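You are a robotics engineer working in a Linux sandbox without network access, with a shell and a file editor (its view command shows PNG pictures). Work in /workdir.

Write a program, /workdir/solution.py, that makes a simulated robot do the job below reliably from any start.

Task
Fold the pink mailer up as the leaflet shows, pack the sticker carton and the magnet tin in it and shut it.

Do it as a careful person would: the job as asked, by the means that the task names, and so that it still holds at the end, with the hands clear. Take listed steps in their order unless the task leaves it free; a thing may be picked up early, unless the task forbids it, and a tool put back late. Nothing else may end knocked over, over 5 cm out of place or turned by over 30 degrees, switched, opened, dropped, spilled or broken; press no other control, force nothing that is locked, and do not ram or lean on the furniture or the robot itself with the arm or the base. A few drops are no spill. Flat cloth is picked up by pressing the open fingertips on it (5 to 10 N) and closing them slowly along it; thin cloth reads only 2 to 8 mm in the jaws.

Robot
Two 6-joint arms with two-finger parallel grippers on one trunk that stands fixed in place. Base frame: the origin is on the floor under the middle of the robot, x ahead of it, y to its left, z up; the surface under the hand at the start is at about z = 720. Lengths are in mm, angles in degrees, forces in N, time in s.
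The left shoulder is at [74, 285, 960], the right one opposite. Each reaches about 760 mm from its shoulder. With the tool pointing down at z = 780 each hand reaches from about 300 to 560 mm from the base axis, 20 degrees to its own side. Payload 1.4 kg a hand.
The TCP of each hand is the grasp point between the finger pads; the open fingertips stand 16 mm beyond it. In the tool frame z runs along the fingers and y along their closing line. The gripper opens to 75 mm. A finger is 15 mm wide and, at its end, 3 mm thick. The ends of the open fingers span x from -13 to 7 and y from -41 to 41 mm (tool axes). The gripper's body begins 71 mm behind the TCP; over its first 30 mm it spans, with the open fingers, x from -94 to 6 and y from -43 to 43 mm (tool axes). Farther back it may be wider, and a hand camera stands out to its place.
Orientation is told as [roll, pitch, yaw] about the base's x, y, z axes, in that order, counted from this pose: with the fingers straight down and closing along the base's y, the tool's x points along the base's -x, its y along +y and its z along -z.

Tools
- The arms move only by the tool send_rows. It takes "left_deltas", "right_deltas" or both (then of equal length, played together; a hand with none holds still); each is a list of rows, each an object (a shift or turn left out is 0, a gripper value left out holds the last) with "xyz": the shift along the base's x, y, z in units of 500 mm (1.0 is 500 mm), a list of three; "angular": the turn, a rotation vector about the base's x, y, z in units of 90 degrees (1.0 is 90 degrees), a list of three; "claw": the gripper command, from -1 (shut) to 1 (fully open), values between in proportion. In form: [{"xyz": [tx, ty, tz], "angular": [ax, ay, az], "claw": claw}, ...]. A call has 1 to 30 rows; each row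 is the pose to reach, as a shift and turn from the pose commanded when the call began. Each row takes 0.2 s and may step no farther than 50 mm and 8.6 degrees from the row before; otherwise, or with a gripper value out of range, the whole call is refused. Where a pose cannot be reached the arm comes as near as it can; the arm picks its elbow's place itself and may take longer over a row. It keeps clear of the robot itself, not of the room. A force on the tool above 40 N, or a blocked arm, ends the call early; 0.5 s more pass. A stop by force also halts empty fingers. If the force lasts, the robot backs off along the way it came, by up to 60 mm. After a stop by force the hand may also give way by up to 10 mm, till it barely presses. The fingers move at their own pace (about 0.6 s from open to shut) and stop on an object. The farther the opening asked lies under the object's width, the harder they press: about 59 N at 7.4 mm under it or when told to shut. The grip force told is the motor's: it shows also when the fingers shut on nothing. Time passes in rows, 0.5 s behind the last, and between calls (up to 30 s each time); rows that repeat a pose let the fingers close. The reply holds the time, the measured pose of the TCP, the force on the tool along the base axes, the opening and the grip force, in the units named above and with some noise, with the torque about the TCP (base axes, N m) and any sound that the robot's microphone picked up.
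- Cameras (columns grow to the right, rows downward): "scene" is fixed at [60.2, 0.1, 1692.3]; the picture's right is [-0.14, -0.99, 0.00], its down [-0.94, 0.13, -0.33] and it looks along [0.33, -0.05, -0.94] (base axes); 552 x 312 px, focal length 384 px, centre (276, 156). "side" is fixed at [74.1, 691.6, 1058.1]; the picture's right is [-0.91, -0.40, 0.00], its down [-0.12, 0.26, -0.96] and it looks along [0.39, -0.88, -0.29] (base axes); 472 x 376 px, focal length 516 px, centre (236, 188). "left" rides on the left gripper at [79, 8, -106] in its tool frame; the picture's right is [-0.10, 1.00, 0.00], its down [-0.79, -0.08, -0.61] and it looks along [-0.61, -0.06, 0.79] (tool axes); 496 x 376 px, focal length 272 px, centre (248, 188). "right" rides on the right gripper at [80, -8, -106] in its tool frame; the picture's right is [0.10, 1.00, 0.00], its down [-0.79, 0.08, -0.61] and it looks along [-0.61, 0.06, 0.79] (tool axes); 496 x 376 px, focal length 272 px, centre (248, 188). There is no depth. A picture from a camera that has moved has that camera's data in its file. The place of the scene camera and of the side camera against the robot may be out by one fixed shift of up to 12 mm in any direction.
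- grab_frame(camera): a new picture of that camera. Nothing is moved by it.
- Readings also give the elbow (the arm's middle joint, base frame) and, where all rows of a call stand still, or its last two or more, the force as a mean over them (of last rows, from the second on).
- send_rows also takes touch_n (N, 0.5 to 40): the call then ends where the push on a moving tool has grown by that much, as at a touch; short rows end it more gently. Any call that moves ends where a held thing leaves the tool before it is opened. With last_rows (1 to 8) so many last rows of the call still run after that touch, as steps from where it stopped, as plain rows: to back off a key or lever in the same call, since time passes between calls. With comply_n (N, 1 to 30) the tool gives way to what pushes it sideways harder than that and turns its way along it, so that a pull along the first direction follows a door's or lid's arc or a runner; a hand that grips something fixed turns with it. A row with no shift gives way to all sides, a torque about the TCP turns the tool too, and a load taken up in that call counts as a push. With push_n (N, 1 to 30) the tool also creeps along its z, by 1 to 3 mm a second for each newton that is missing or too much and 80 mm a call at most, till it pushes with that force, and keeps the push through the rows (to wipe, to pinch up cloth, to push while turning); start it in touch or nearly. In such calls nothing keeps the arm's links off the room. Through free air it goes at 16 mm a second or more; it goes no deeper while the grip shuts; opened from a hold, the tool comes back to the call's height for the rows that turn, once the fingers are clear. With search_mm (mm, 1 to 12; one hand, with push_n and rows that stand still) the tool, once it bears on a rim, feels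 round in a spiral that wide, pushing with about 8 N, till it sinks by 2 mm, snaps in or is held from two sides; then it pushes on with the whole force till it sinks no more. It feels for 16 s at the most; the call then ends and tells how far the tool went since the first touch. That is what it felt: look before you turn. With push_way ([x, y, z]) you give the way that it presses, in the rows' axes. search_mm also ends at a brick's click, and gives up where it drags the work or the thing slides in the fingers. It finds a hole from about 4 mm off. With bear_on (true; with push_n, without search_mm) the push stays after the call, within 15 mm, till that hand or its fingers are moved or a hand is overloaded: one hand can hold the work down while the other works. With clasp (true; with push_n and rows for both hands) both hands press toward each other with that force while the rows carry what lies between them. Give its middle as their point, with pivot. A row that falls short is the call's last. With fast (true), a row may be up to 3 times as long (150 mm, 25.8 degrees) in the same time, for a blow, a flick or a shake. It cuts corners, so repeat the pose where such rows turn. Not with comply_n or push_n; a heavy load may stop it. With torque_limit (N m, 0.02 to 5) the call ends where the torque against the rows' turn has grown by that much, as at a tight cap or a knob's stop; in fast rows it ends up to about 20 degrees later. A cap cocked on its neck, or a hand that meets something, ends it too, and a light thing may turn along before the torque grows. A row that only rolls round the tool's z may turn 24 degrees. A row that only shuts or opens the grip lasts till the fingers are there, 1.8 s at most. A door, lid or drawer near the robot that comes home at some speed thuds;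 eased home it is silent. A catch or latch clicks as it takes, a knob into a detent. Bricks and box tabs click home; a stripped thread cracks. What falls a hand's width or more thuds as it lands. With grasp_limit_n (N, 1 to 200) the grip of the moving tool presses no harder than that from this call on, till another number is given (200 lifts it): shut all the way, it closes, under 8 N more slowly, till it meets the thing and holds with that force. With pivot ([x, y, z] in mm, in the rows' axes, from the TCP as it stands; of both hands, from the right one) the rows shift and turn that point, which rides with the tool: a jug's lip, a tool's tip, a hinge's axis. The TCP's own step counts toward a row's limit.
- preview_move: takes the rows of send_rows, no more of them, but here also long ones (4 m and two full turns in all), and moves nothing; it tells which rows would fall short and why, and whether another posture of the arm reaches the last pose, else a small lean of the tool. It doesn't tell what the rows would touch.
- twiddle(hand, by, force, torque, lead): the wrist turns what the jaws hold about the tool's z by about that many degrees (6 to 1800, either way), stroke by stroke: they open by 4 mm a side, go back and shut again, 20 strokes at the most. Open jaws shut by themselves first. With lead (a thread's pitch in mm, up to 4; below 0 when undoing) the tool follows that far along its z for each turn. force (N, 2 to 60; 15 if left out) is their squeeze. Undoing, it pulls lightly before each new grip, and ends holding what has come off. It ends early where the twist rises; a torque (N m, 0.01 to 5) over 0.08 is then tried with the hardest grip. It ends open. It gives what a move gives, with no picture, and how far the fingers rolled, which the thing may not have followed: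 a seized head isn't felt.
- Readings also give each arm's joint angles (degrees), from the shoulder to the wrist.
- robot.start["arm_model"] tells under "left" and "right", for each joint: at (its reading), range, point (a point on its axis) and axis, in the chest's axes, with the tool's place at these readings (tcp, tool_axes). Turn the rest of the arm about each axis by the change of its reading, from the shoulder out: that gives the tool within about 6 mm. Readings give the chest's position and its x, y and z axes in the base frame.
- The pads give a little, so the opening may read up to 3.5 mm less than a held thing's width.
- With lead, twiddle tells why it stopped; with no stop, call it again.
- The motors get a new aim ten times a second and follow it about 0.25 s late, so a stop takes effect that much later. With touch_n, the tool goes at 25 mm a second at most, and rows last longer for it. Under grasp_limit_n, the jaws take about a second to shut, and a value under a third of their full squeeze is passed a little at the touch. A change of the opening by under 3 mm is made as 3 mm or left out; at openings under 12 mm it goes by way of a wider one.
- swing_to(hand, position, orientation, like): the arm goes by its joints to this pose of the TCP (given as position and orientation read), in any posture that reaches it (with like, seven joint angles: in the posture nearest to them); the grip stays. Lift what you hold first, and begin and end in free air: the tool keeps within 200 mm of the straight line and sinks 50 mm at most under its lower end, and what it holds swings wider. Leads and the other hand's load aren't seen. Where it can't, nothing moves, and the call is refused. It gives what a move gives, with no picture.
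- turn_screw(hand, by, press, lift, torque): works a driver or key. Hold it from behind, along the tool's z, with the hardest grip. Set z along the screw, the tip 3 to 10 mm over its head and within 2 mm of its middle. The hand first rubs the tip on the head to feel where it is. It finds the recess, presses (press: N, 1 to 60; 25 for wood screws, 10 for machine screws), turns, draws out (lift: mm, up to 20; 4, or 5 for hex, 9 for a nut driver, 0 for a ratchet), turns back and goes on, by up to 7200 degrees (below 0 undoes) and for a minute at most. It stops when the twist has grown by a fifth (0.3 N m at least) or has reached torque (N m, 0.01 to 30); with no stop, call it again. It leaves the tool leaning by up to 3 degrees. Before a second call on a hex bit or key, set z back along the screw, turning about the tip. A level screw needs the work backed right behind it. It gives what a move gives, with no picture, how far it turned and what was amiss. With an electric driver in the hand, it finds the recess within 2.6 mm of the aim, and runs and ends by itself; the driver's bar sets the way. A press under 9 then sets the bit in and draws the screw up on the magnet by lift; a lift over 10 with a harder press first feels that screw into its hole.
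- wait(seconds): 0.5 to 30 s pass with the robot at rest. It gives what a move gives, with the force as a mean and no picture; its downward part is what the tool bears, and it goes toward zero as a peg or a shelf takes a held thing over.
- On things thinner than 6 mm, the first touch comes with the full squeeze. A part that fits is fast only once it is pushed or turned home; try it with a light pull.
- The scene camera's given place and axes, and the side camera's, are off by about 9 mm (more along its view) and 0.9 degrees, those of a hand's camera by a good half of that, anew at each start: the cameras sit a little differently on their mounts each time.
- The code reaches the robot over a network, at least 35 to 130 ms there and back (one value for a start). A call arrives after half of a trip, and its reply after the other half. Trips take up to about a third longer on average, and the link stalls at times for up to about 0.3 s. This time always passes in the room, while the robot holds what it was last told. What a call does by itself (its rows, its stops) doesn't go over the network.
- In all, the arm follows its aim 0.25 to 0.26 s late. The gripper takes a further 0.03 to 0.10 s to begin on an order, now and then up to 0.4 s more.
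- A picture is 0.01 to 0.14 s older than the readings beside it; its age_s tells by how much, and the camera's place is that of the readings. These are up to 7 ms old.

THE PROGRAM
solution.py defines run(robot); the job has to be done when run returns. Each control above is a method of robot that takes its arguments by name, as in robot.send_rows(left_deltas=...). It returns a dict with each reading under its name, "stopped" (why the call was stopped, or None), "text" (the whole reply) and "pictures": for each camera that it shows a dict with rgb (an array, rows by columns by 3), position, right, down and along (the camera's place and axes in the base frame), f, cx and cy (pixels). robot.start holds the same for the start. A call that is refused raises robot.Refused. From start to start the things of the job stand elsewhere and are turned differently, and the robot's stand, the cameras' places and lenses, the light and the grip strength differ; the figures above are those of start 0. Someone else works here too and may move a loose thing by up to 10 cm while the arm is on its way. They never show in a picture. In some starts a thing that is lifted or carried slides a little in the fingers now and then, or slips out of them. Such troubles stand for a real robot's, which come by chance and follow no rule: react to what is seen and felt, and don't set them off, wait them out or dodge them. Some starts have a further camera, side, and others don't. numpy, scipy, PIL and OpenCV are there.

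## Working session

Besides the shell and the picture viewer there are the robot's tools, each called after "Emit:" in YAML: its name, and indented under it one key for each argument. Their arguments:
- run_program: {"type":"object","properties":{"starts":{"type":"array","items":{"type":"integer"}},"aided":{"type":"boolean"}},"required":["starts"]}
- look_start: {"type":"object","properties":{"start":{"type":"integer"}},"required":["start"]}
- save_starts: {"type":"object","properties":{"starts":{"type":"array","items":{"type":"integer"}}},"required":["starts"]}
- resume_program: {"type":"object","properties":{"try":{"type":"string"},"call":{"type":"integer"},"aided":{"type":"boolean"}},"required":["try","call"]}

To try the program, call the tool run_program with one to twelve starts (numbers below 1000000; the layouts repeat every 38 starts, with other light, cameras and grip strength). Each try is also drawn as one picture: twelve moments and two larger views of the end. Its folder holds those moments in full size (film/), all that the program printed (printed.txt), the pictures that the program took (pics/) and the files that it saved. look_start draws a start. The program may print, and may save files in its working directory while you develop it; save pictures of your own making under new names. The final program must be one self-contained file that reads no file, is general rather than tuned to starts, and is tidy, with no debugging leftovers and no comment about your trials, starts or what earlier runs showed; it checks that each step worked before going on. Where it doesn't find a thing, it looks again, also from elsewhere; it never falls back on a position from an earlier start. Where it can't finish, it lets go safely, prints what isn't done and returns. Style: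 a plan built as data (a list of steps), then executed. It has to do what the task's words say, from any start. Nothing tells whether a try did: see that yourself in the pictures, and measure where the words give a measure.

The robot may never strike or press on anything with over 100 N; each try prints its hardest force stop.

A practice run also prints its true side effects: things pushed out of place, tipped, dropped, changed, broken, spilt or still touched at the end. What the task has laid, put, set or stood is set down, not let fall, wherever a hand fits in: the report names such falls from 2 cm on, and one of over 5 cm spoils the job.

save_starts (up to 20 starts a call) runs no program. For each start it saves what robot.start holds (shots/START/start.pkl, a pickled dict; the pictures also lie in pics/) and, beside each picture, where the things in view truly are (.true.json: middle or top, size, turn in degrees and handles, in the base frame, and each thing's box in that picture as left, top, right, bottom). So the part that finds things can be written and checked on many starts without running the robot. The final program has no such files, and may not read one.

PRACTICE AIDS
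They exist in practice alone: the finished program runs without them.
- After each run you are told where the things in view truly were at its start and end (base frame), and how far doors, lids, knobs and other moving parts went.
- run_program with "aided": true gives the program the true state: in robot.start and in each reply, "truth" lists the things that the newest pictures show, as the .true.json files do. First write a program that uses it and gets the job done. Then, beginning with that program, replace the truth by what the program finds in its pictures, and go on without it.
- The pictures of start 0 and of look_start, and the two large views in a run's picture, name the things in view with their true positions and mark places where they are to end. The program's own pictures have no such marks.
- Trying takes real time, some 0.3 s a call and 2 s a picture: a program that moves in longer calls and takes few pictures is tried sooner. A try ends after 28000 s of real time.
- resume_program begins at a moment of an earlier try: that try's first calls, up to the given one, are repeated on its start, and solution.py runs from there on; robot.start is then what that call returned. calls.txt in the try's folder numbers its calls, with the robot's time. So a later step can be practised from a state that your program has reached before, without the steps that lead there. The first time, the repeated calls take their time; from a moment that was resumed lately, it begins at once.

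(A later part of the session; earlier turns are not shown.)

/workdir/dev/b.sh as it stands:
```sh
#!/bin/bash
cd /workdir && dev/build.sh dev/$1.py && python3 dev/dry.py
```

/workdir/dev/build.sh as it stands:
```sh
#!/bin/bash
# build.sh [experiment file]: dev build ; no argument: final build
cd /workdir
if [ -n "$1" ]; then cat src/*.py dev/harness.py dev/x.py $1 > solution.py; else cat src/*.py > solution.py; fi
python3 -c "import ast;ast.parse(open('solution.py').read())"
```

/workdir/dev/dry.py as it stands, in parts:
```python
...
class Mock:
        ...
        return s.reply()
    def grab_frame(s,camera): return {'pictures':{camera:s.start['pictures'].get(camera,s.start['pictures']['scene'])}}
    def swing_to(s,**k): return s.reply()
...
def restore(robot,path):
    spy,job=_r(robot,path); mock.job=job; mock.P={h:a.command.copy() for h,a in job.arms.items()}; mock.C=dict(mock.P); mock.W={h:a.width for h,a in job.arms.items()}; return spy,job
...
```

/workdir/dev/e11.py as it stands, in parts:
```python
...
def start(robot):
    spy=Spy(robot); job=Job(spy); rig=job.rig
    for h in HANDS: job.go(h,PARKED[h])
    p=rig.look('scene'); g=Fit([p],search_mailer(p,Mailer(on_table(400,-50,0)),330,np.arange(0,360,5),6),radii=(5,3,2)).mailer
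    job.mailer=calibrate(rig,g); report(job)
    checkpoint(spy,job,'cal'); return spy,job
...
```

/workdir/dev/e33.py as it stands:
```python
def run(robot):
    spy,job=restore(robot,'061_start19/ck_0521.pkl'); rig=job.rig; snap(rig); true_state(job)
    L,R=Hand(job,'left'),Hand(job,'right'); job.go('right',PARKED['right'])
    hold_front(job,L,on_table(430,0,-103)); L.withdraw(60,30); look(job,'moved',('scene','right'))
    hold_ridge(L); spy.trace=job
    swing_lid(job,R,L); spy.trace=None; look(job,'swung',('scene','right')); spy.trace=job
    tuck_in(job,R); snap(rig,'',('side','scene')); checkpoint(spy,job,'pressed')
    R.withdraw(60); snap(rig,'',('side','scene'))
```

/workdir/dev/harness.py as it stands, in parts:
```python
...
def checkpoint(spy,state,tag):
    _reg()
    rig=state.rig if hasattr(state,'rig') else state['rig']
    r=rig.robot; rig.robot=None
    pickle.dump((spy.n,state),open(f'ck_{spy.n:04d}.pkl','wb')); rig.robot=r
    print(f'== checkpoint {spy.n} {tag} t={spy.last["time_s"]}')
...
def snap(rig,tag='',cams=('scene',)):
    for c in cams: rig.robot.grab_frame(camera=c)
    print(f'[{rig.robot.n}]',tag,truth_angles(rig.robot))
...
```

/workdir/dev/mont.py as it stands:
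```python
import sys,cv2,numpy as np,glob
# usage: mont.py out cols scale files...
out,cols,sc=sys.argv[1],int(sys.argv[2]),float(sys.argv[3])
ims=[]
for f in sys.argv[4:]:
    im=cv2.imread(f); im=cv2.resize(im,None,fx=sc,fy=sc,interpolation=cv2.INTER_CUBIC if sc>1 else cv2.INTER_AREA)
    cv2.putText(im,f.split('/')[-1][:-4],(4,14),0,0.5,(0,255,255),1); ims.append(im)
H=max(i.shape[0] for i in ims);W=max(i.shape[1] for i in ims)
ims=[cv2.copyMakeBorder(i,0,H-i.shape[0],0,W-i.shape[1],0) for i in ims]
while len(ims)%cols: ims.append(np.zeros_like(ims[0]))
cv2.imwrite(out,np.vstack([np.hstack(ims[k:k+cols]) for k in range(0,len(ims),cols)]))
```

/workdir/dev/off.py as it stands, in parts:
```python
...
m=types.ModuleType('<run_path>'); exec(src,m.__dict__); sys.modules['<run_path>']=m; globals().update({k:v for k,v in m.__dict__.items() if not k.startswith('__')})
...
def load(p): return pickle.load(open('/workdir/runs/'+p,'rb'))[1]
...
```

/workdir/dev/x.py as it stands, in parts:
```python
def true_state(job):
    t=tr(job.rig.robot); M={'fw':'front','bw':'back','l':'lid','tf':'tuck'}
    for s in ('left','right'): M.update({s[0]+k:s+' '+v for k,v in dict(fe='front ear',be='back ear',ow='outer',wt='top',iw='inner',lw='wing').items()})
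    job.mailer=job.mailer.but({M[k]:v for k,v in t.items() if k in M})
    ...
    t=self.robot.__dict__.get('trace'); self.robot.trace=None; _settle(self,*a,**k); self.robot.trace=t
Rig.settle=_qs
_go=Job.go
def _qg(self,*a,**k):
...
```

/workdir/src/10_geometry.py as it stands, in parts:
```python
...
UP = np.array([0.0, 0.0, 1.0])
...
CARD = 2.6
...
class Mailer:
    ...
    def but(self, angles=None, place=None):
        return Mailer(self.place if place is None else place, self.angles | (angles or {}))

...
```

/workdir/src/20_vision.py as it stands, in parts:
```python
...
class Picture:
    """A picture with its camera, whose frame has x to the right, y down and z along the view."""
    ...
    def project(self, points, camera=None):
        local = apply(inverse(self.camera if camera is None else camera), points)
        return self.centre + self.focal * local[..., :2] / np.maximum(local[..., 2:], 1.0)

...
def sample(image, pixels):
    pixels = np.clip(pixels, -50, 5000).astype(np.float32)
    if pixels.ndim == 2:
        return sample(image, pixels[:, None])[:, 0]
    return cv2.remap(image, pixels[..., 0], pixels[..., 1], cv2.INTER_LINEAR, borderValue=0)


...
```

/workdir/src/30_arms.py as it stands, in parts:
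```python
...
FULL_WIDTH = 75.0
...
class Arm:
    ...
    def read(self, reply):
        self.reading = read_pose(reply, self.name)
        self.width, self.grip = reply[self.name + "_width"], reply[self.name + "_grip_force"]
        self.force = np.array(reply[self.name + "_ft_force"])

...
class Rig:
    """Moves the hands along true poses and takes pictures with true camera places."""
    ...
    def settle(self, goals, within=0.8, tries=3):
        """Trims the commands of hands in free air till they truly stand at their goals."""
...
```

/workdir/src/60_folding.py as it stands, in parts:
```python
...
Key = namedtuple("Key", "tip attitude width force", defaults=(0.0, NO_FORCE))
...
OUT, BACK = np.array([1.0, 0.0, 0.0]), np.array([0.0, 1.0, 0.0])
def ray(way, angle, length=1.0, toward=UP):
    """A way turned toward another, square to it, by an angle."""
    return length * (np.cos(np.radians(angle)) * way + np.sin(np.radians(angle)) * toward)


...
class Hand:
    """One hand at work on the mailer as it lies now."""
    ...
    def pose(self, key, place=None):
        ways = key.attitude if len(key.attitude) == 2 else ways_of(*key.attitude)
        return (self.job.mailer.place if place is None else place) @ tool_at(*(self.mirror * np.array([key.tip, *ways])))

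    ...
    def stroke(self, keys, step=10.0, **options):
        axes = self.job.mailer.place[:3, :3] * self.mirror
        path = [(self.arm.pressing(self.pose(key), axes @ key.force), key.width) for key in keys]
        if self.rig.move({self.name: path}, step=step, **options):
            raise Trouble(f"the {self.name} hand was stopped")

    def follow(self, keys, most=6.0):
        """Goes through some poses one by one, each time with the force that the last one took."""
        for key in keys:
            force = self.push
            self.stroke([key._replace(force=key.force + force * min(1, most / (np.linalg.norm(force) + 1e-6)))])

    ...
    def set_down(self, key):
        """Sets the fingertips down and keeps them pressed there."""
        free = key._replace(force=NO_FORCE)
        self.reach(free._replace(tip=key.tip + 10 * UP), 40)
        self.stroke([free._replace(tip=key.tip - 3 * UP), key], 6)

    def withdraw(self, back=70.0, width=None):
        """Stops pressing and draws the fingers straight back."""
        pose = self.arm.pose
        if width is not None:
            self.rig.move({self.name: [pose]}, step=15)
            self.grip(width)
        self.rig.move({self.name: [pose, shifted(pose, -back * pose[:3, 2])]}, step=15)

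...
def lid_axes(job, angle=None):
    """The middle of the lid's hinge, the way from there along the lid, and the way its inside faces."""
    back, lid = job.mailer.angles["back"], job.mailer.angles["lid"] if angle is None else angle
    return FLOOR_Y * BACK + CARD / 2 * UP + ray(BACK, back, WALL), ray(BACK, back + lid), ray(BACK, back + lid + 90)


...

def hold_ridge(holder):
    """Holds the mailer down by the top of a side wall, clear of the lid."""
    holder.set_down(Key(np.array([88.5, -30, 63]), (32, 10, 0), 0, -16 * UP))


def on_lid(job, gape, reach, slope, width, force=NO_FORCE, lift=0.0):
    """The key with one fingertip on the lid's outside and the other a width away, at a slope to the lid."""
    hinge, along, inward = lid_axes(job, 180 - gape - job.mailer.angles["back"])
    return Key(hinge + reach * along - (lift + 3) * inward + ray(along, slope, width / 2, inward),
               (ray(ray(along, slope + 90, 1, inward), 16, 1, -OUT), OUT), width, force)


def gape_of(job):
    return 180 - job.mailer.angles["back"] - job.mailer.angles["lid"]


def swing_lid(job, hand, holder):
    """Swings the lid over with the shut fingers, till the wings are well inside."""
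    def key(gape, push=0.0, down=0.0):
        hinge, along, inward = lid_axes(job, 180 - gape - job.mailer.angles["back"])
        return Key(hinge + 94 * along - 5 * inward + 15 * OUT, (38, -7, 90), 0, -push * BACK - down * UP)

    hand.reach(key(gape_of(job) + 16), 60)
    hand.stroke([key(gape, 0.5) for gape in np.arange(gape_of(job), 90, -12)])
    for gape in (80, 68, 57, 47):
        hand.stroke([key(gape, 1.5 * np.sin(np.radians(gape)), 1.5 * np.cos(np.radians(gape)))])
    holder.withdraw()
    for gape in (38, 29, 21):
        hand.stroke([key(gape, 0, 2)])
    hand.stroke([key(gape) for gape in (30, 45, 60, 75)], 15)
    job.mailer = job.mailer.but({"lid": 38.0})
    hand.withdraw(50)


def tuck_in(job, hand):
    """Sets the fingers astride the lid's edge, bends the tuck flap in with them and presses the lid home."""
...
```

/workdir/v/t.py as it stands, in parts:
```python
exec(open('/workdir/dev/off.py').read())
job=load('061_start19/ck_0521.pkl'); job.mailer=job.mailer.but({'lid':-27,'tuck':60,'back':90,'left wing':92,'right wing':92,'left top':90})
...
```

```bash
cd /workdir && python3 - <<'E'
s=open('src/60_folding.py').read()
s=s.replace('''    return Key(hinge + reach * along - (lift + 3) * inward + ray(along, slope, width / 2, inward),
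               (ray(ray(along, slope + 90, 1, inward), 16, 1, -OUT), OUT), width, force)''','''    pointing = ray(along, slope + 90, 1, inward)
    return Key(hinge + reach * along - CARD / 2 * inward + ray(along, slope, width / 2, inward) - (lift + 3) * pointing,
               (ray(pointing, 29, 1, -OUT), OUT), width, force)''')
open('src/60_folding.py','w').write(s)
E
sed -i 's/on_table(430,0,-103)/on_table(425,0,-116)/' dev/e33.py; dev/b.sh e33
```

```text
dry ok t=62 []
```

Emit:
resume_program:
  try: "061_start19"
  call: 521
  aided: true

```text
start 19: the program ran to its end; ended at 825 s after 68 calls; force stops 0; side effects: order box lid is still touched; picture: runs/063_start19/film.png
truly, at the start (base frame, mm): pink mailer middle [436.0, -38.0, 721.0], turned -84.0 degrees; sticker carton middle [576.0, 327.0, 728.0], turned -65.0 degrees; pink mailer inside top [440.0, -37.0, 723.0], turned -84.0 degrees; magnet tin middle [585.0, -243.0, 728.0], turned -157.0 degrees; pink mailer left front ear middle [339.0, 67.0, 721.0], turned to -0.0 degrees (shut 90.0, open 0.0); pink mailer left inner wall middle [415.0, 149.0, 721.0], turned to 0.0 degrees (shut 90.0, open 0.0); pink mailer left wall top middle [418.0, 117.0, 721.0], turned to 0.0 degrees (shut 90.0, open 0.0); pink mailer left outer wall middle [422.0, 85.0, 721.0], turned to -0.0 degrees (shut 90.0, open 0.0); pink mailer front wall middle [351.0, -47.0, 721.0], turned to -0.0 degrees (shut 90.0, open 0.0); pink mailer left back ear middle [507.0, 86.0, 721.0], turned to 0.0 degrees (shut 90.0, open 0.0); pink mailer back wall middle [521.0, -28.0, 721.0], turned to -0.0 degrees (shut 90.0, open 0.0); pink mailer left lid wing middle [594.0, 85.0, 721.0], turned to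 0.0 degrees (shut 90.0, open 0.0); pink mailer right front ear middle [365.0, -161.0, 721.0], turned to 0.0 degrees (shut 90.0, open 0.0); pink mailer right outer wall middle [450.0, -160.0, 721.0], turned to -0.0 degrees (shut 90.0, open 0.0); pink mailer right inner wall middle [457.0, -225.0, 721.0], turned to 0.0 degrees (shut 90.0, open 0.0); pink mailer lid middle [605.0, -19.0, 721.0], turned to 0.0 degrees (shut 90.0, open 0.0)
truly, at the end (base frame, mm): pink mailer middle [362.0, 19.0, 725.0], turned -137.0 degrees; sticker carton middle [576.0, 327.0, 728.0], turned -65.0 degrees; magnet tin middle [585.0, -243.0, 728.0], turned -157.0 degrees; pink mailer tuck flap middle [310.0, 65.0, 831.0], turned to 50.0 degrees (shut 90.0, open 0.0); pink mailer lid middle [360.0, 13.0, 814.0], turned to 55.8 degrees (shut 90.0, open 0.0); pink mailer left lid wing middle [412.0, 77.0, 801.0], turned to 92.7 degrees (shut 90.0, open 0.0); pink mailer left wall top middle [423.0, 80.0, 790.0], turned to 90.0 degrees (shut 90.0, open 0.0); pink mailer right lid wing middle [294.0, -33.0, 789.0], turned to 92.5 degrees (shut 90.0, open 0.0); pink mailer front wall middle [322.0, 61.0, 750.0], turned to 90.9 degrees (shut 90.0, open 0.0); pink mailer left outer wall middle [428.0, 83.0, 761.0], turned to 89.5 degrees (shut 90.0, open 0.0); pink mailer right wall top middle [291.0, -42.0, 777.0], turned to 86.7 degrees (shut 90.0, open 0.0); pink mailer right front ear middle [273.0, -19.0, 744.0], turned to 89.5 degrees (shut 90.0, open 0.0); pink mailer right inner wall middle [296.0, -39.0, 749.0], turned to 92.6 degrees (shut 90.0, open 0.0); pink mailer right outer wall middle [291.0, -44.0, 748.0], turned to 89.5 degrees (shut 90.0, open 0.0); pink mailer back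 wall middle [397.0, -22.0, 758.0], turned to 91.3 degrees (shut 90.0, open 0.0); pink mailer right back ear middle [315.0, -64.0, 748.0], turned to 89.5 degrees (shut 90.0, open 0.0)
truly, parts that move: pink mailer left front ear turns from 90 (shut) to 0 (open) degrees: -0 at the start, -0 to 89.5 on the way, 89.5 at the end; pink mailer left inner wall turns from 90 (shut) to 0 (open) degrees: 0 at the start, 0 to 89.3 on the way, 89.3 at the end; pink mailer left wall top turns from 90 (shut) to 0 (open) degrees: 0 at the start, 0 to 90 on the way, 90 at the end; pink mailer left outer wall turns from 90 (shut) to 0 (open) degrees: -0 at the start, -0 to 89.5 on the way, 89.5 at the end; pink mailer front wall turns from 90 (shut) to 0 (open) degrees: -0 at the start, -0 to 91.3 on the way, 90.9 at the end; pink mailer left back ear turns from 90 (shut) to 0 (open) degrees: 0 at the start, 0 to 89.5 on the way, 89.5 at the end; pink mailer back wall turns from 90 (shut) to 0 (open) degrees: -0 at the start, -0 to 91.3 on the way, 91.3 at the end; pink mailer left lid wing turns from 90 (shut) to 0 (open) degrees: 0 at the start, 0 to 92.9 on the way, 92.7 at the end
yaw -105.0 tilt 0 bw=91 fw=91 liw=89 llw=93 low=90 lwt=90 l=-28 riw=93 rlw=93 row=90 rwt=87 tf=57
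[541] moved seen [426.3  -3.7] -117.6 front=91 back=89 lid=-26 tuck=56 lo=85 lt=78 li=-13 lfe=89 lbe=90 lw=91 ro=93 rt=87 ri=93 rfe=89 rbe=87 rw=92 share 0.65 n 320
     true box [427.0, -3.0, 721.0] yaw -118.0 tilt 0 bw=90 fw=91 lbe=90 lfe=90 liw=89 llw=93 low=90 lwt=90 l=-28 rlw=93 rwt=87 tf=57
== checkpoint 541 moved t=758.6
  548 r(19,122,127.5) w0 F(-2,1,-3) | lwt=90 lfe=90 low=90 liw=89 tf=57 l=-28 lbe=90 rlw=93 llw=93 fw=91 bw=90 rbe=90 x=427 y=-3 yaw=-118
  552 r(18,67,150.0) w0 F(-0,-0,-1) | l=-5 rwt=87
  553 r(19,43,148.7) w0 F(-0,-0,-1) | l=8
  554 r(19,23,144.4) w0 F(-0,-0,-1) | l=20 x=425 yaw=-120
  555 r(19,9,138.7) w0 F(-1,-0,-2) | l=30
  556 r(18,-1,130.5) w0 F(-1,-1,-3) | l=38 riw=93
  557 l(-124,-42,113.1) w0 F(-1,-0,1) | l=8 x=387 y=17 yaw=-141
  558 r(24,-14,114.2) w0 F(-1,1,-2) | l=10 x=379 y=23
  559 r(25,-23,103.7) w0 F(-1,0,-3) | x=372 y=31
  560 r(24,-29,94.5) w0 F(-2,0,-4) | x=367 y=36 yaw=-143
  561 r(18,36,153.2) w0 F(-1,1,-1) | l=7 y=38
  562 r(50,41,187.0) w0 F(0,1,0) | 
[568] swung seen [364.6  38. ] -141.6 front=91 back=91 lid=7 tuck=56 lo=89 lt=6 li=89 lfe=90 lbe=90 lw=93 ro=89 rt=87 ri=93 rfe=89 rbe=90 rw=92 share 0.83 n 257
     true box [367.0, 38.0, 721.0] yaw -143.0 tilt 0 bw=91 fw=91 liw=89 llw=93 low=90 lwt=90 l=7 rbe=90 rlw=92 row=90 rwt=87 tf=57
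== checkpoint 568 swung t=795.6
  570 r(2,43,174.7) w57 F(-2,-1,-2) | 
  573 r(1,-31,117.0) w54 F(-0,1,-2) | tf=71 l=48 rfe=90 x=365 tilt=2
  574 r(-0,-35,111.1) w47 F(0,1,-1) | tf=78 l=52 y=40 tilt=0
  575 r(-1,-37,107.6) w40 F(1,2,-0) | tf=82 l=55 row=90
  576 r(-2,-31,105.4) w33 F(0,2,-0) | tf=86 l=58 x=373 y=33 yaw=-140
  577 r(-2,-36,94.9) w33 F(0,1,-1) | l=64
  578 r(-1,-37,80.5) w33 F(1,1,0) | tf=82 l=72 x=376 y=29
  579 r(5,-45,84.0) w62 F(1,-0,-0) | tf=64 l=76 y=27
  580 r(5,-47,79.2) w62 F(0,0,-2) | l=78
  581 r(5,-48,71.1) w62 F(-0,0,-2) | l=84 x=374
  582 r(5,-49,68.2) w62 F(-2,-0,-6) | tf=56 l=85
  583 r(7,-48,64.8) w62 F(-1,-0,-12) | tf=45
  584 r(11,-45,60.1) w62 F(-0,-1,-22) | tf=38 l=87
[586]  box [374.0, 27.0, 722.0] yaw -140.0 tilt 0 bw=91 fw=91 lfe=90 llw=93 low=90 lwt=90 l=87 rfe=90 riw=93 rlw=92 row=90 rwt=87 tf=37
== checkpoint 586 pressed t=821.3
  587 r(38,-43,112.2) w62 F(1,1,2) | tf=50 l=56 x=363 y=19 yaw=-137 tilt=6
[589]  box [362.0, 19.0, 725.0] yaw -137.0 tilt 6 bw=91 fw=91 llw=93 low=90 lwt=90 l=56 rbe=90 rfe=90 riw=93 rlw=92 row=90 rwt=87 tf=50
```

```bash
cd /workdir
python3 - <<'E'
s=open('src/60_folding.py').read()
i=s.index('def hold_ridge')
s=s[:i]+'''def hold_ridge(holder):
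    """Holds the mailer down by the top of a side wall, clear of the lid."""
    holder.set_down(Key(np.array([88.7, 3, 64]), (44, 10, 0), 0, -23 * UP))


def gape_of(job):
    return 180 - job.mailer.angles["back"] - job.mailer.angles["lid"]


def shut_lid(job, hand, holder):
    """Swings the lid over with one finger, bends the tuck flap in with the other and presses the lid home."""
    def key(gape, reach, slope, width=FULL_WIDTH, down=0.0, back=0.0, lift=0.0):
        hinge, along, inward = lid_axes(job, 180 - gape - job.mailer.angles["back"])
        pointing = ray(along, slope + 90, 1, inward)
        return Key(hinge + reach * along - (CARD / 2 + lift) * inward + ray(along, slope, width / 2, inward) - 2.5 * pointing,
                   (ray(pointing, 25, 1, -OUT), OUT), width, down * inward - back * along)

    def swung(gape, **more):
        return key(gape, 97, gape - np.interp(gape, (40, 80), (14, 0)), **more)

    gape = gape_of(job)
    hand.reach(swung(gape, lift=np.interp(gape, (70, 115), (12, 22))), 70)
    for gapes in np.linspace(gape, 36, 8).reshape(-1, 2):
        hand.stroke([swung(gape, down=1.5) for gape in gapes])
    hand.stroke([key(36, 97, 40, 50, 1.5)], swing=6)
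    hand.stroke([key(36, 94, 60, 36, 1.5, 1)], swing=6)
    for gape, reach in ((36, 85), (35, 77), (27, 77), (19, 77)):
        hand.follow([key(gape, reach, 60, 36)], 4)
        job.rig.settle({hand.name: hand.pose(key(gape, reach, 60, 36))}, 2, 2)
    hand.stroke([key(18, 78, 42, 46, 2.5, 1), key(17, 80, 17, 62, 2.5)], swing=6)
    holder.withdraw()
    for gape, down in ((12, 3), (6, 3), (0, 4), (0, 12), (0, 22)):
        hand.stroke([key(gape, 82, gape, 62, down)])
    job.mailer = job.mailer.but({"lid": 90.0, "tuck": 90.0})
'''
open('src/60_folding.py','w').write(s)
s=open('dev/x.py').read()
s=s.replace("Rig.settle=_qs","""Rig.settle=_qs
def loud(): Rig.settle=_settle""")
open('dev/x.py','w').write(s)
E
cat > dev/e33.py <<'E'
def run(robot):
    spy,job=restore(robot,'063_start19/ck_0541.pkl'); rig=job.rig; snap(rig); true_state(job)
    L,R=Hand(job,'left'),Hand(job,'right')
    hold_ridge(L); spy.trace=job; loud()
    shut_lid(job,R,L); snap(rig,'',('side','scene')); checkpoint(spy,job,'pressed')
    R.withdraw(90); snap(rig,'',('side','scene'))
E
dev/b.sh e33
```

```text
dry ok t=36 []
```

Emit:
resume_program:
  try: "063_start19"
  call: 541
  aided: true

```text
start 19: the program ran to its end; ended at 813 s after 40 calls; force stops 0; side effects: none; picture: runs/064_start19/film.png
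truly, at the start (base frame, mm): pink mailer middle [436.0, -38.0, 721.0], turned -84.0 degrees; sticker carton middle [576.0, 327.0, 728.0], turned -65.0 degrees; pink mailer inside top [440.0, -37.0, 723.0], turned -84.0 degrees; magnet tin middle [585.0, -243.0, 728.0], turned -157.0 degrees; pink mailer left front ear middle [339.0, 67.0, 721.0], turned to -0.0 degrees (shut 90.0, open 0.0); pink mailer left inner wall middle [415.0, 149.0, 721.0], turned to 0.0 degrees (shut 90.0, open 0.0); pink mailer left wall top middle [418.0, 117.0, 721.0], turned to 0.0 degrees (shut 90.0, open 0.0); pink mailer left outer wall middle [422.0, 85.0, 721.0], turned to -0.0 degrees (shut 90.0, open 0.0); pink mailer front wall middle [351.0, -47.0, 721.0], turned to -0.0 degrees (shut 90.0, open 0.0); pink mailer left back ear middle [507.0, 86.0, 721.0], turned to 0.0 degrees (shut 90.0, open 0.0); pink mailer back wall middle [521.0, -28.0, 721.0], turned to -0.0 degrees (shut 90.0, open 0.0); pink mailer left lid wing middle [594.0, 85.0, 721.0], turned to 0.0 degrees (shut 90.0, open 0.0); pink mailer right front ear middle [365.0, -161.0, 721.0], turned to 0.0 degrees (shut 90.0, open 0.0); pink mailer right outer wall middle [450.0, -160.0, 721.0], turned to -0.0 degrees (shut 90.0, open 0.0); pink mailer right inner wall middle [457.0, -225.0, 721.0], turned to 0.0 degrees (shut 90.0, open 0.0); pink mailer lid middle [605.0, -19.0, 721.0], turned to 0.0 degrees (shut 90.0, open 0.0)
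truly, at the end (base frame, mm): pink mailer middle [426.0, -4.0, 721.0], turned -118.0 degrees; sticker carton middle [576.0, 327.0, 728.0], turned -65.0 degrees; magnet tin middle [585.0, -243.0, 728.0], turned -157.0 degrees; pink mailer left wall top middle [468.0, 75.0, 781.0], turned to 90.1 degrees (shut 90.0, open 0.0); pink mailer left outer wall middle [470.0, 78.0, 751.0], turned to 89.5 degrees (shut 90.0, open 0.0); pink mailer left lid wing middle [464.0, 67.0, 757.0], turned to 92.8 degrees (shut 90.0, open 0.0); pink mailer left inner wall middle [467.0, 72.0, 752.0], turned to 89.3 degrees (shut 90.0, open 0.0); pink mailer right wall top middle [384.0, -84.0, 781.0], turned to 86.7 degrees (shut 90.0, open 0.0); pink mailer lid middle [426.0, -5.0, 778.0], turned to 91.3 degrees (shut 90.0, open 0.0); pink mailer right front ear middle [356.0, -69.0, 750.0], turned to 89.5 degrees (shut 90.0, open 0.0); pink mailer right lid wing middle [389.0, -76.0, 757.0], turned to 92.6 degrees (shut 90.0, open 0.0); pink mailer front wall middle [376.0, 22.0, 751.0], turned to 89.2 degrees (shut 90.0, open 0.0); pink mailer tuck flap middle [379.0, 21.0, 750.0], turned to 88.3 degrees (shut 90.0, open 0.0); pink mailer right inner wall middle [386.0, -81.0, 752.0], turned to 92.6 degrees (shut 90.0, open 0.0); pink mailer right outer wall middle [382.0, -87.0, 751.0], turned to 89.5 degrees (shut 90.0, open 0.0); pink mailer right back ear middle [411.0, -98.0, 749.0], turned to 89.5 degrees (shut 90.0, open 0.0)
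truly, parts that move: pink mailer left front ear turns from 90 (shut) to 0 (open) degrees: -0 at the start, -0 to 89.5 on the way, 89.5 at the end; pink mailer left inner wall turns from 90 (shut) to 0 (open) degrees: 0 at the start, 0 to 89.3 on the way, 89.3 at the end; pink mailer left wall top turns from 90 (shut) to 0 (open) degrees: 0 at the start, 0 to 90.1 on the way, 90.1 at the end; pink mailer left outer wall turns from 90 (shut) to 0 (open) degrees: -0 at the start, -0 to 89.6 on the way, 89.5 at the end; pink mailer front wall turns from 90 (shut) to 0 (open) degrees: -0 at the start, -0 to 91.3 on the way, 89.2 at the end; pink mailer left back ear turns from 90 (shut) to 0 (open) degrees: 0 at the start, 0 to 89.5 on the way, 89.5 at the end; pink mailer back wall turns from 90 (shut) to 0 (open) degrees: -0 at the start, -0 to 91.3 on the way, 91.2 at the end; pink mailer left lid wing turns from 90 (shut) to 0 (open) degrees: 0 at the start, 0 to 92.9 on the way, 92.8 at the end
[542]  box [427.0, -3.0, 721.0] yaw -118.0 tilt 0 bw=90 fw=91 lbe=90 lfe=90 liw=89 llw=93 low=90 lwt=90 l=-28 rlw=93 rwt=87 tf=57
  550 r(3,83,141.2) w75 F(-1,1,-2) | lwt=90 tf=57 low=90 liw=89 l=-28 lbe=90 lfe=90 llw=93 rlw=93 bw=90 fw=91 rwt=87 x=427 y=-3 yaw=-118
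  551 r(2,82,135.6) w75 F(-1,1,-2) | 
  552 r(-3,85,139.7) w75 F(-0,1,-2) | 
  553 r(0,83,133.9) w75 F(-0,1,-1) | 
  554 r(3,40,150.7) w75 F(0,0,1) | l=-12
  555 r(3,4,154.4) w75 F(0,-0,-0) | l=8
  556 r(3,-27,148.4) w75 F(-0,-1,-1) | l=28
  557 r(3,-53,132.1) w75 F(-1,-1,-3) | l=48
  558 r(3,-51,117.7) w50 F(-0,1,-2) | l=54
  559 r(3,-43,107.5) w36 F(0,2,-1) | tf=76 l=57
  560 r(4,-32,108.7) w36 F(-1,4,-2) | tf=92 l=53
  561 r(3,-30,106.0) w36 F(-2,4,-3) | tf=98 rfe=90
  562 r(2,-29,105.2) w36 F(-2,4,-2) | 
  563 r(2,-25,103.4) w36 F(-2,5,-3) | tf=109
  564 r(1,-26,99.7) w36 F(-2,4,-3) | l=56
  565 r(0,-30,90.8) w36 F(-1,5,-2) | l=62
  566 r(-1,-27,91.3) w36 F(-2,4,-3) | tf=114
  567 r(-1,-28,89.9) w36 F(-2,4,-3) | 
  568 r(-1,-31,78.9) w36 F(-1,3,-1) | l=69
  569 r(-1,-31,77.1) w37 F(-0,3,-1) | 
  570 r(3,-49,86.1) w62 F(-0,-1,-2) | tf=103 l=71
  571 l(-140,-5,106.9) w0 F(1,1,-2) | riw=93
  572 r(3,-53,81.1) w62 F(-0,-0,-4) | tf=101 l=75
  573 r(4,-54,73.0) w62 F(-1,-0,-4) | tf=97 l=81
  574 r(4,-55,62.4) w62 F(-0,0,-4) | tf=91 fw=89 l=89 row=90
  575 r(8,-56,57.2) w62 F(1,-0,-10) | tf=88 l=91
  576 r(11,-55,55.2) w62 F(1,-1,-20) | 
[578]  box [426.0, -4.0, 721.0] yaw -118.0 tilt 0 fw=89 liw=89 llw=93 low=90 lwt=90 l=91 rfe=90 riw=93 rlw=93 row=90 rwt=87 tf=88
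== checkpoint 578 pressed t=809.3
  579 r(46,-55,135.6) w62 F(0,1,1) | 
[581]  box [426.0, -4.0, 721.0] yaw -118.0 tilt 0 fw=89 lbe=90 lfe=90 liw=89 llw=93 low=90 lwt=90 l=91 rfe=90 rlw=93 rwt=87 tf=88
```

```bash
cd /workdir
ls runs/064_start19/pics | tail -4; python3 dev/mont.py v/m.png 2 1.3 $(ls runs/064_start19/pics/*.png | tail -2)
```

```text
648_side.json
648_side.png
649_scene.json
649_scene.png
```

View /workdir/v/m.png

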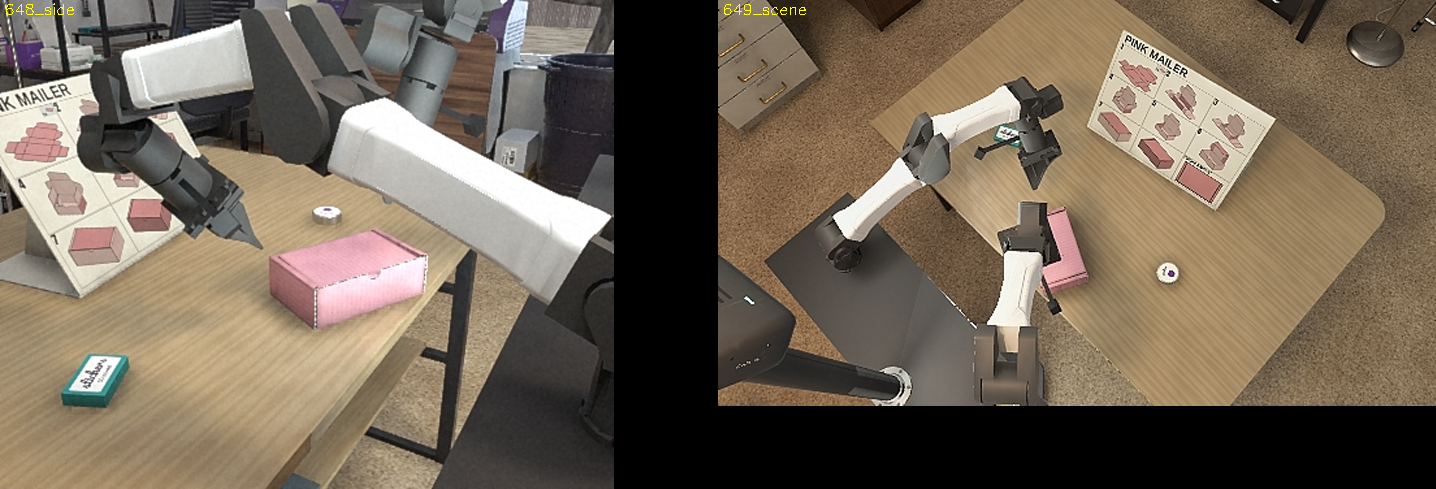

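```bash
cd /workdir && cp -r src src_ctx8a && cat > v/top.py <<'E'
exec(open('/workdir/dev/off.py').read())
import json
ims=[]
for s in [int(a) for a in sys.argv[1:]]:
    st=pickle.load(open(f'/workdir/shots/{s}/start.pkl','rb')); p=Picture(st['pictures']['scene'])
    x,y=np.meshgrid(np.arange(1000,50,-4.),np.arange(750,-750,-4.),indexing='ij')
    im=sample(p.rgb,p.project(np.stack([x,y,np.full_like(x,720)],-1)))[:,:,::-1].astype(np.uint8).copy()
    for yy in range(-600,601,200): cv2.line(im,((750-yy)//4,0),((750-yy)//4,240),(0,255,255) if yy==0 else (90,90,90),1)
    for xx in range(200,1000,200): cv2.line(im,(0,(1000-xx)//4),(375,(1000-xx)//4),(0,255,255) if xx==400 else (90,90,90),1)
    cv2.putText(im,str(s),(3,14),0,.5,(255,255,0),1); ims.append(im)
while len(ims)%5: ims.append(ims[0]*0)
cv2.imwrite('/workdir/v/m.png',np.vstack([np.hstack(ims[i:i+5]) for i in range(0,len(ims),5)]))
E
python3 v/top.py $(seq 0 19)
```

```text
(no output)
```

View /workdir/v/m.png

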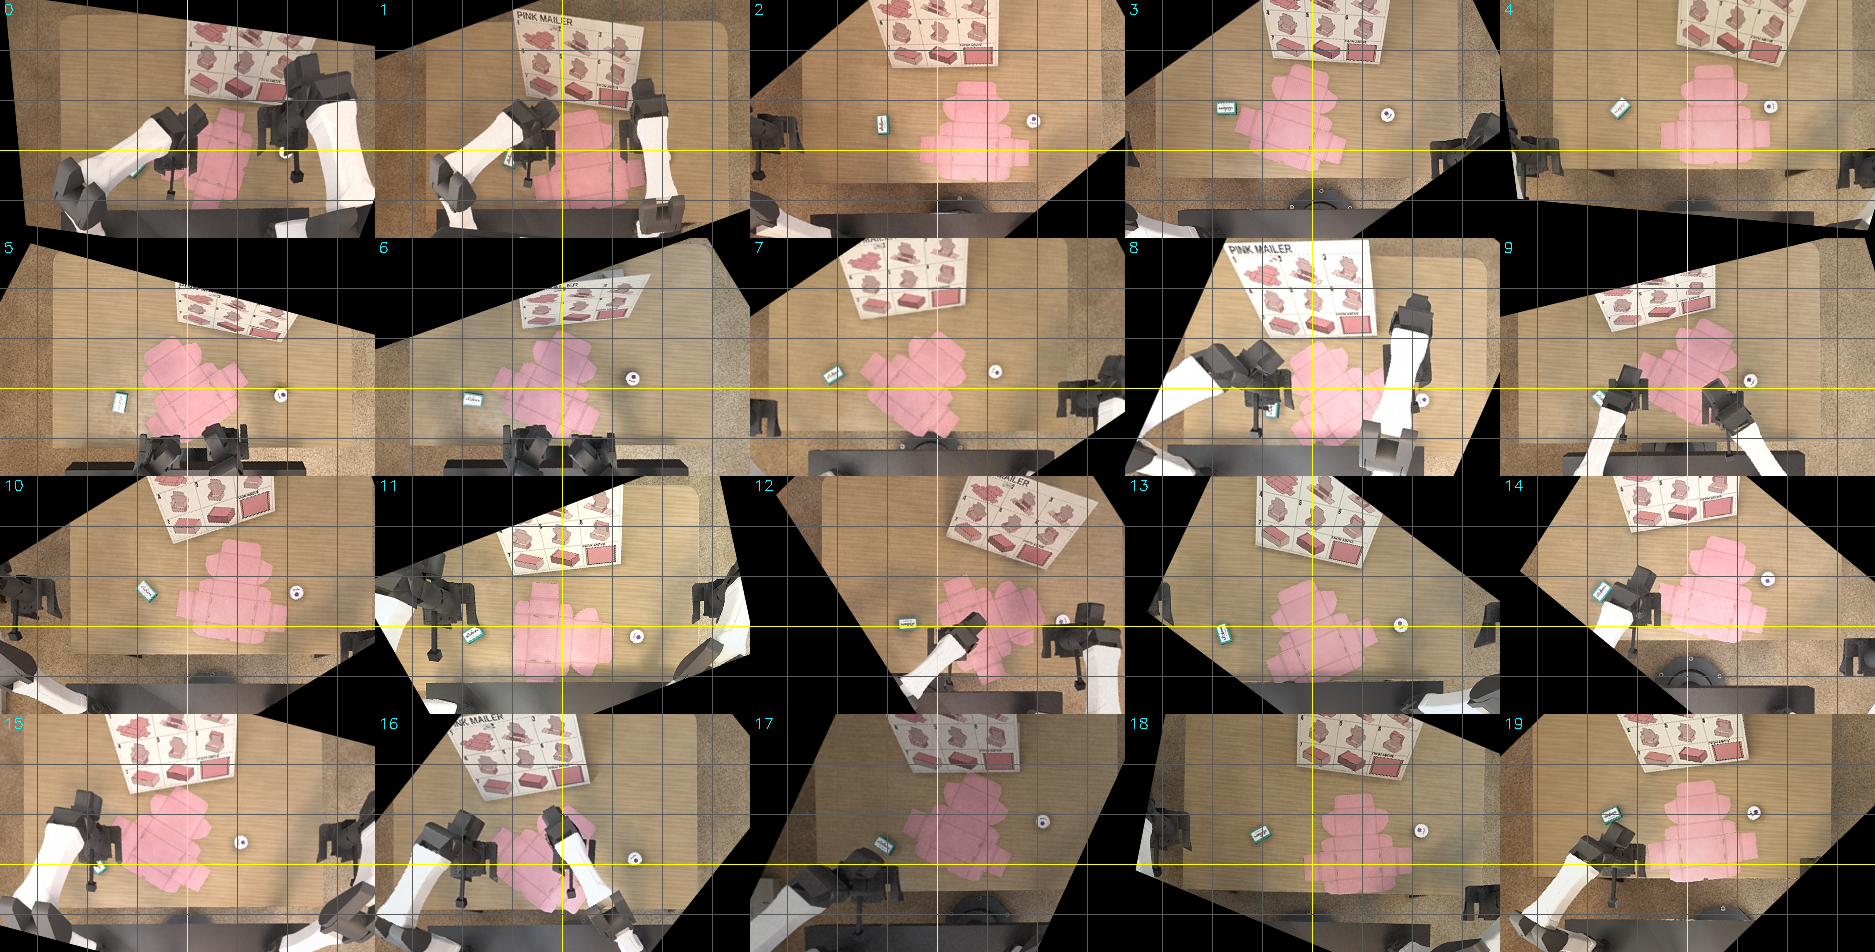

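```bash
cd /workdir && python3 v/top.py $(seq 20 37); python3 - <<'E'
import json,glob
names=set()
for s in range(38):
    T={}
    for f in glob.glob(f'/workdir/shots/{s}/pics/*.true.json'):
        for t in json.load(open(f))['things']: T[t['name']]=t
    names|={n for n in T if 'pink' not in n}
    g=lambda n:(('%4d %4d %4d'%(*T[n]['centre'][:2],T[n]['yaw'])) if n in T else '      -       ')
    print(s,g('pink mailer'),'|',g('sticker carton'),'|',g('magnet tin'),end='   ' if s%2==0 else '\n')
print(names)
E
```

```text
0  371 -136  -17 |  348  199  -45 |  403 -407  -75   1  293  -98  -81 |  384  206  -19 |  385 -393  109
2  404 -142  -93 |  511  222    3 |  519 -375 -101   3  448   67 -108 |  552  317   92 |  526 -316  -45
4  465 -100  -89 |  568  277  136 |  574 -318    6   5  362  -28  -56 |  366  275  169 |  394 -364 -164
6  359   61 -115 |  367  347  -99 |  448 -279 -111   7  372   89 -128 |  451  390  -57 |  467 -251  146
8  316 -126  -56 |  311  150   -3 |  348 -439 -166   9  396  -15 -117 |  353  318 -138 |  423 -267  -35
10  448 -149  -99 |  526  188 -135 |  517 -401   94   11  332   65  176 |  350  332  -59 |  339 -304  148
12  402 -155 -159 |  423  110   94 |  431 -500    9   13  293  -42  -68 |  366  340   18 |  387 -345  -61
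14  455  -87 -104 |  520  342  -38 |  567 -306   75   15  444  112 -121 |  401  353 -145 |  483 -218  173
16  382   79 -129 |  449  383  168 |  425 -301  123   17  470  -65 -115 |  463  220 -125 |  546 -406   79
18  396 -197  -84 |  503  193  121 |  531 -442  -14   19  436  -38  -84 |  576  327  -65 |  585 -243 -157
20  278 -112  -94 |  436  207 -170 |  373 -422    6   21  448 -194 -107 |  498  158 -119 |  496 -414  -85
22  427   -3  -49 |  397  290 -168 |  482 -347   67   23  336 -145  -94 |  431  171  -19 |  449 -417    8
24  320   -9  -87 |  391  304   54 |  417 -287   41   25  426 -136 -125 |  526  240  123 |  519 -422   86
26  468   32 -127 |  469  354  -59 |  516 -319  177   27  460  -35  -48 |  495  257  -29 |  429 -382  173
28  469  -82   17 |  552  241   44 |  490 -306  112   29  437  -25  -75 |  501  291 -112 |  549 -296  -90
30  308  -44 -108 |  359  353  152 |  350 -331  -78   31  292 -237  -68 |  407  162  159 |  434 -470   88
32  367  -36  -74 |  418  322  175 |  410 -317   84   33  371 -144  143 |  489  291  -17 |  488 -378 -145
34  451 -116 -106 |  423  190 -172 |  469 -424   16   35  472 -175   -5 |  465  243 -172 |  543 -410  158
36  430   68 -174 |  496  350  130 |  480 -276  112   37  408   34  128 |  354  339 -113 |  448 -208  -86
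{'magnet tin', 'sticker carton'}
```

View /workdir/v/m.png

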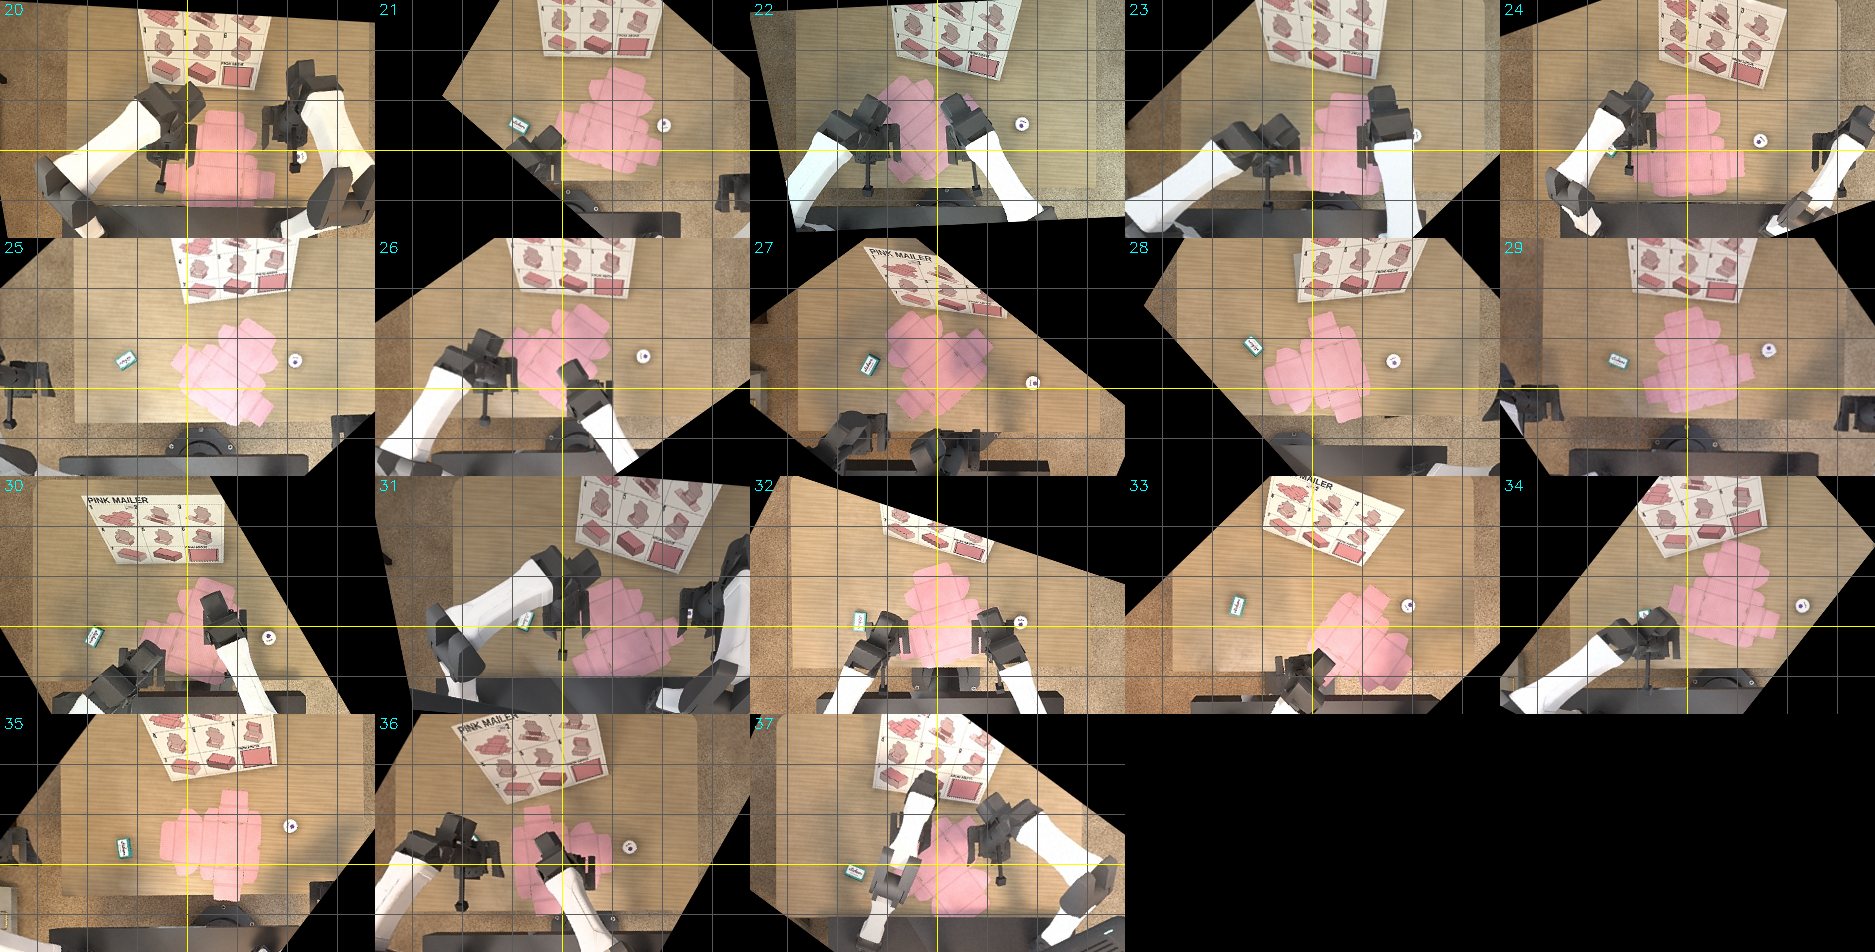

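```bash
cd /workdir
cat > v/crop.py <<'E'
exec(open('/workdir/dev/off.py').read())
import json
rows={'sticker carton':[], 'magnet tin':[]}; big=[]
for s in range(38):
    st=pickle.load(open(f'/workdir/shots/{s}/start.pkl','rb'))
    for c in ('scene','left','right'):
        T={t['name']:t for t in json.load(open(f'/workdir/shots/{s}/pics/000_{c}.true.json'))['things']}
        im=np.asarray(st['pictures'][c]['rgb'])[:,:,::-1]
        for n in rows:
            if n in T and 'box' in T[n]:
                l,t,r,b=T[n]['box']; u,v=(l+r)//2,(t+b)//2; h=22 if c=='scene' else max(r-l,b-t)//2+12
                if h<u<im.shape[1]-h and h<v<im.shape[0]-h:
                    (rows[n] if c=='scene' else big).append(cv2.resize(im[v-h:v+h,u-h:u+h],(110,110) if c=='scene' else (220,220),interpolation=cv2.INTER_CUBIC))
out=[np.hstack(r[i:i+14]) for r in rows.values() for i in (0,14) if len(r)>=i+14]+[np.hstack(big[i:i+7]) for i in (0,7) if len(big)>=i+7]
cv2.imwrite('/workdir/v/m.png',np.vstack(out))
E
python3 v/crop.py
```

```text
(no output)
```

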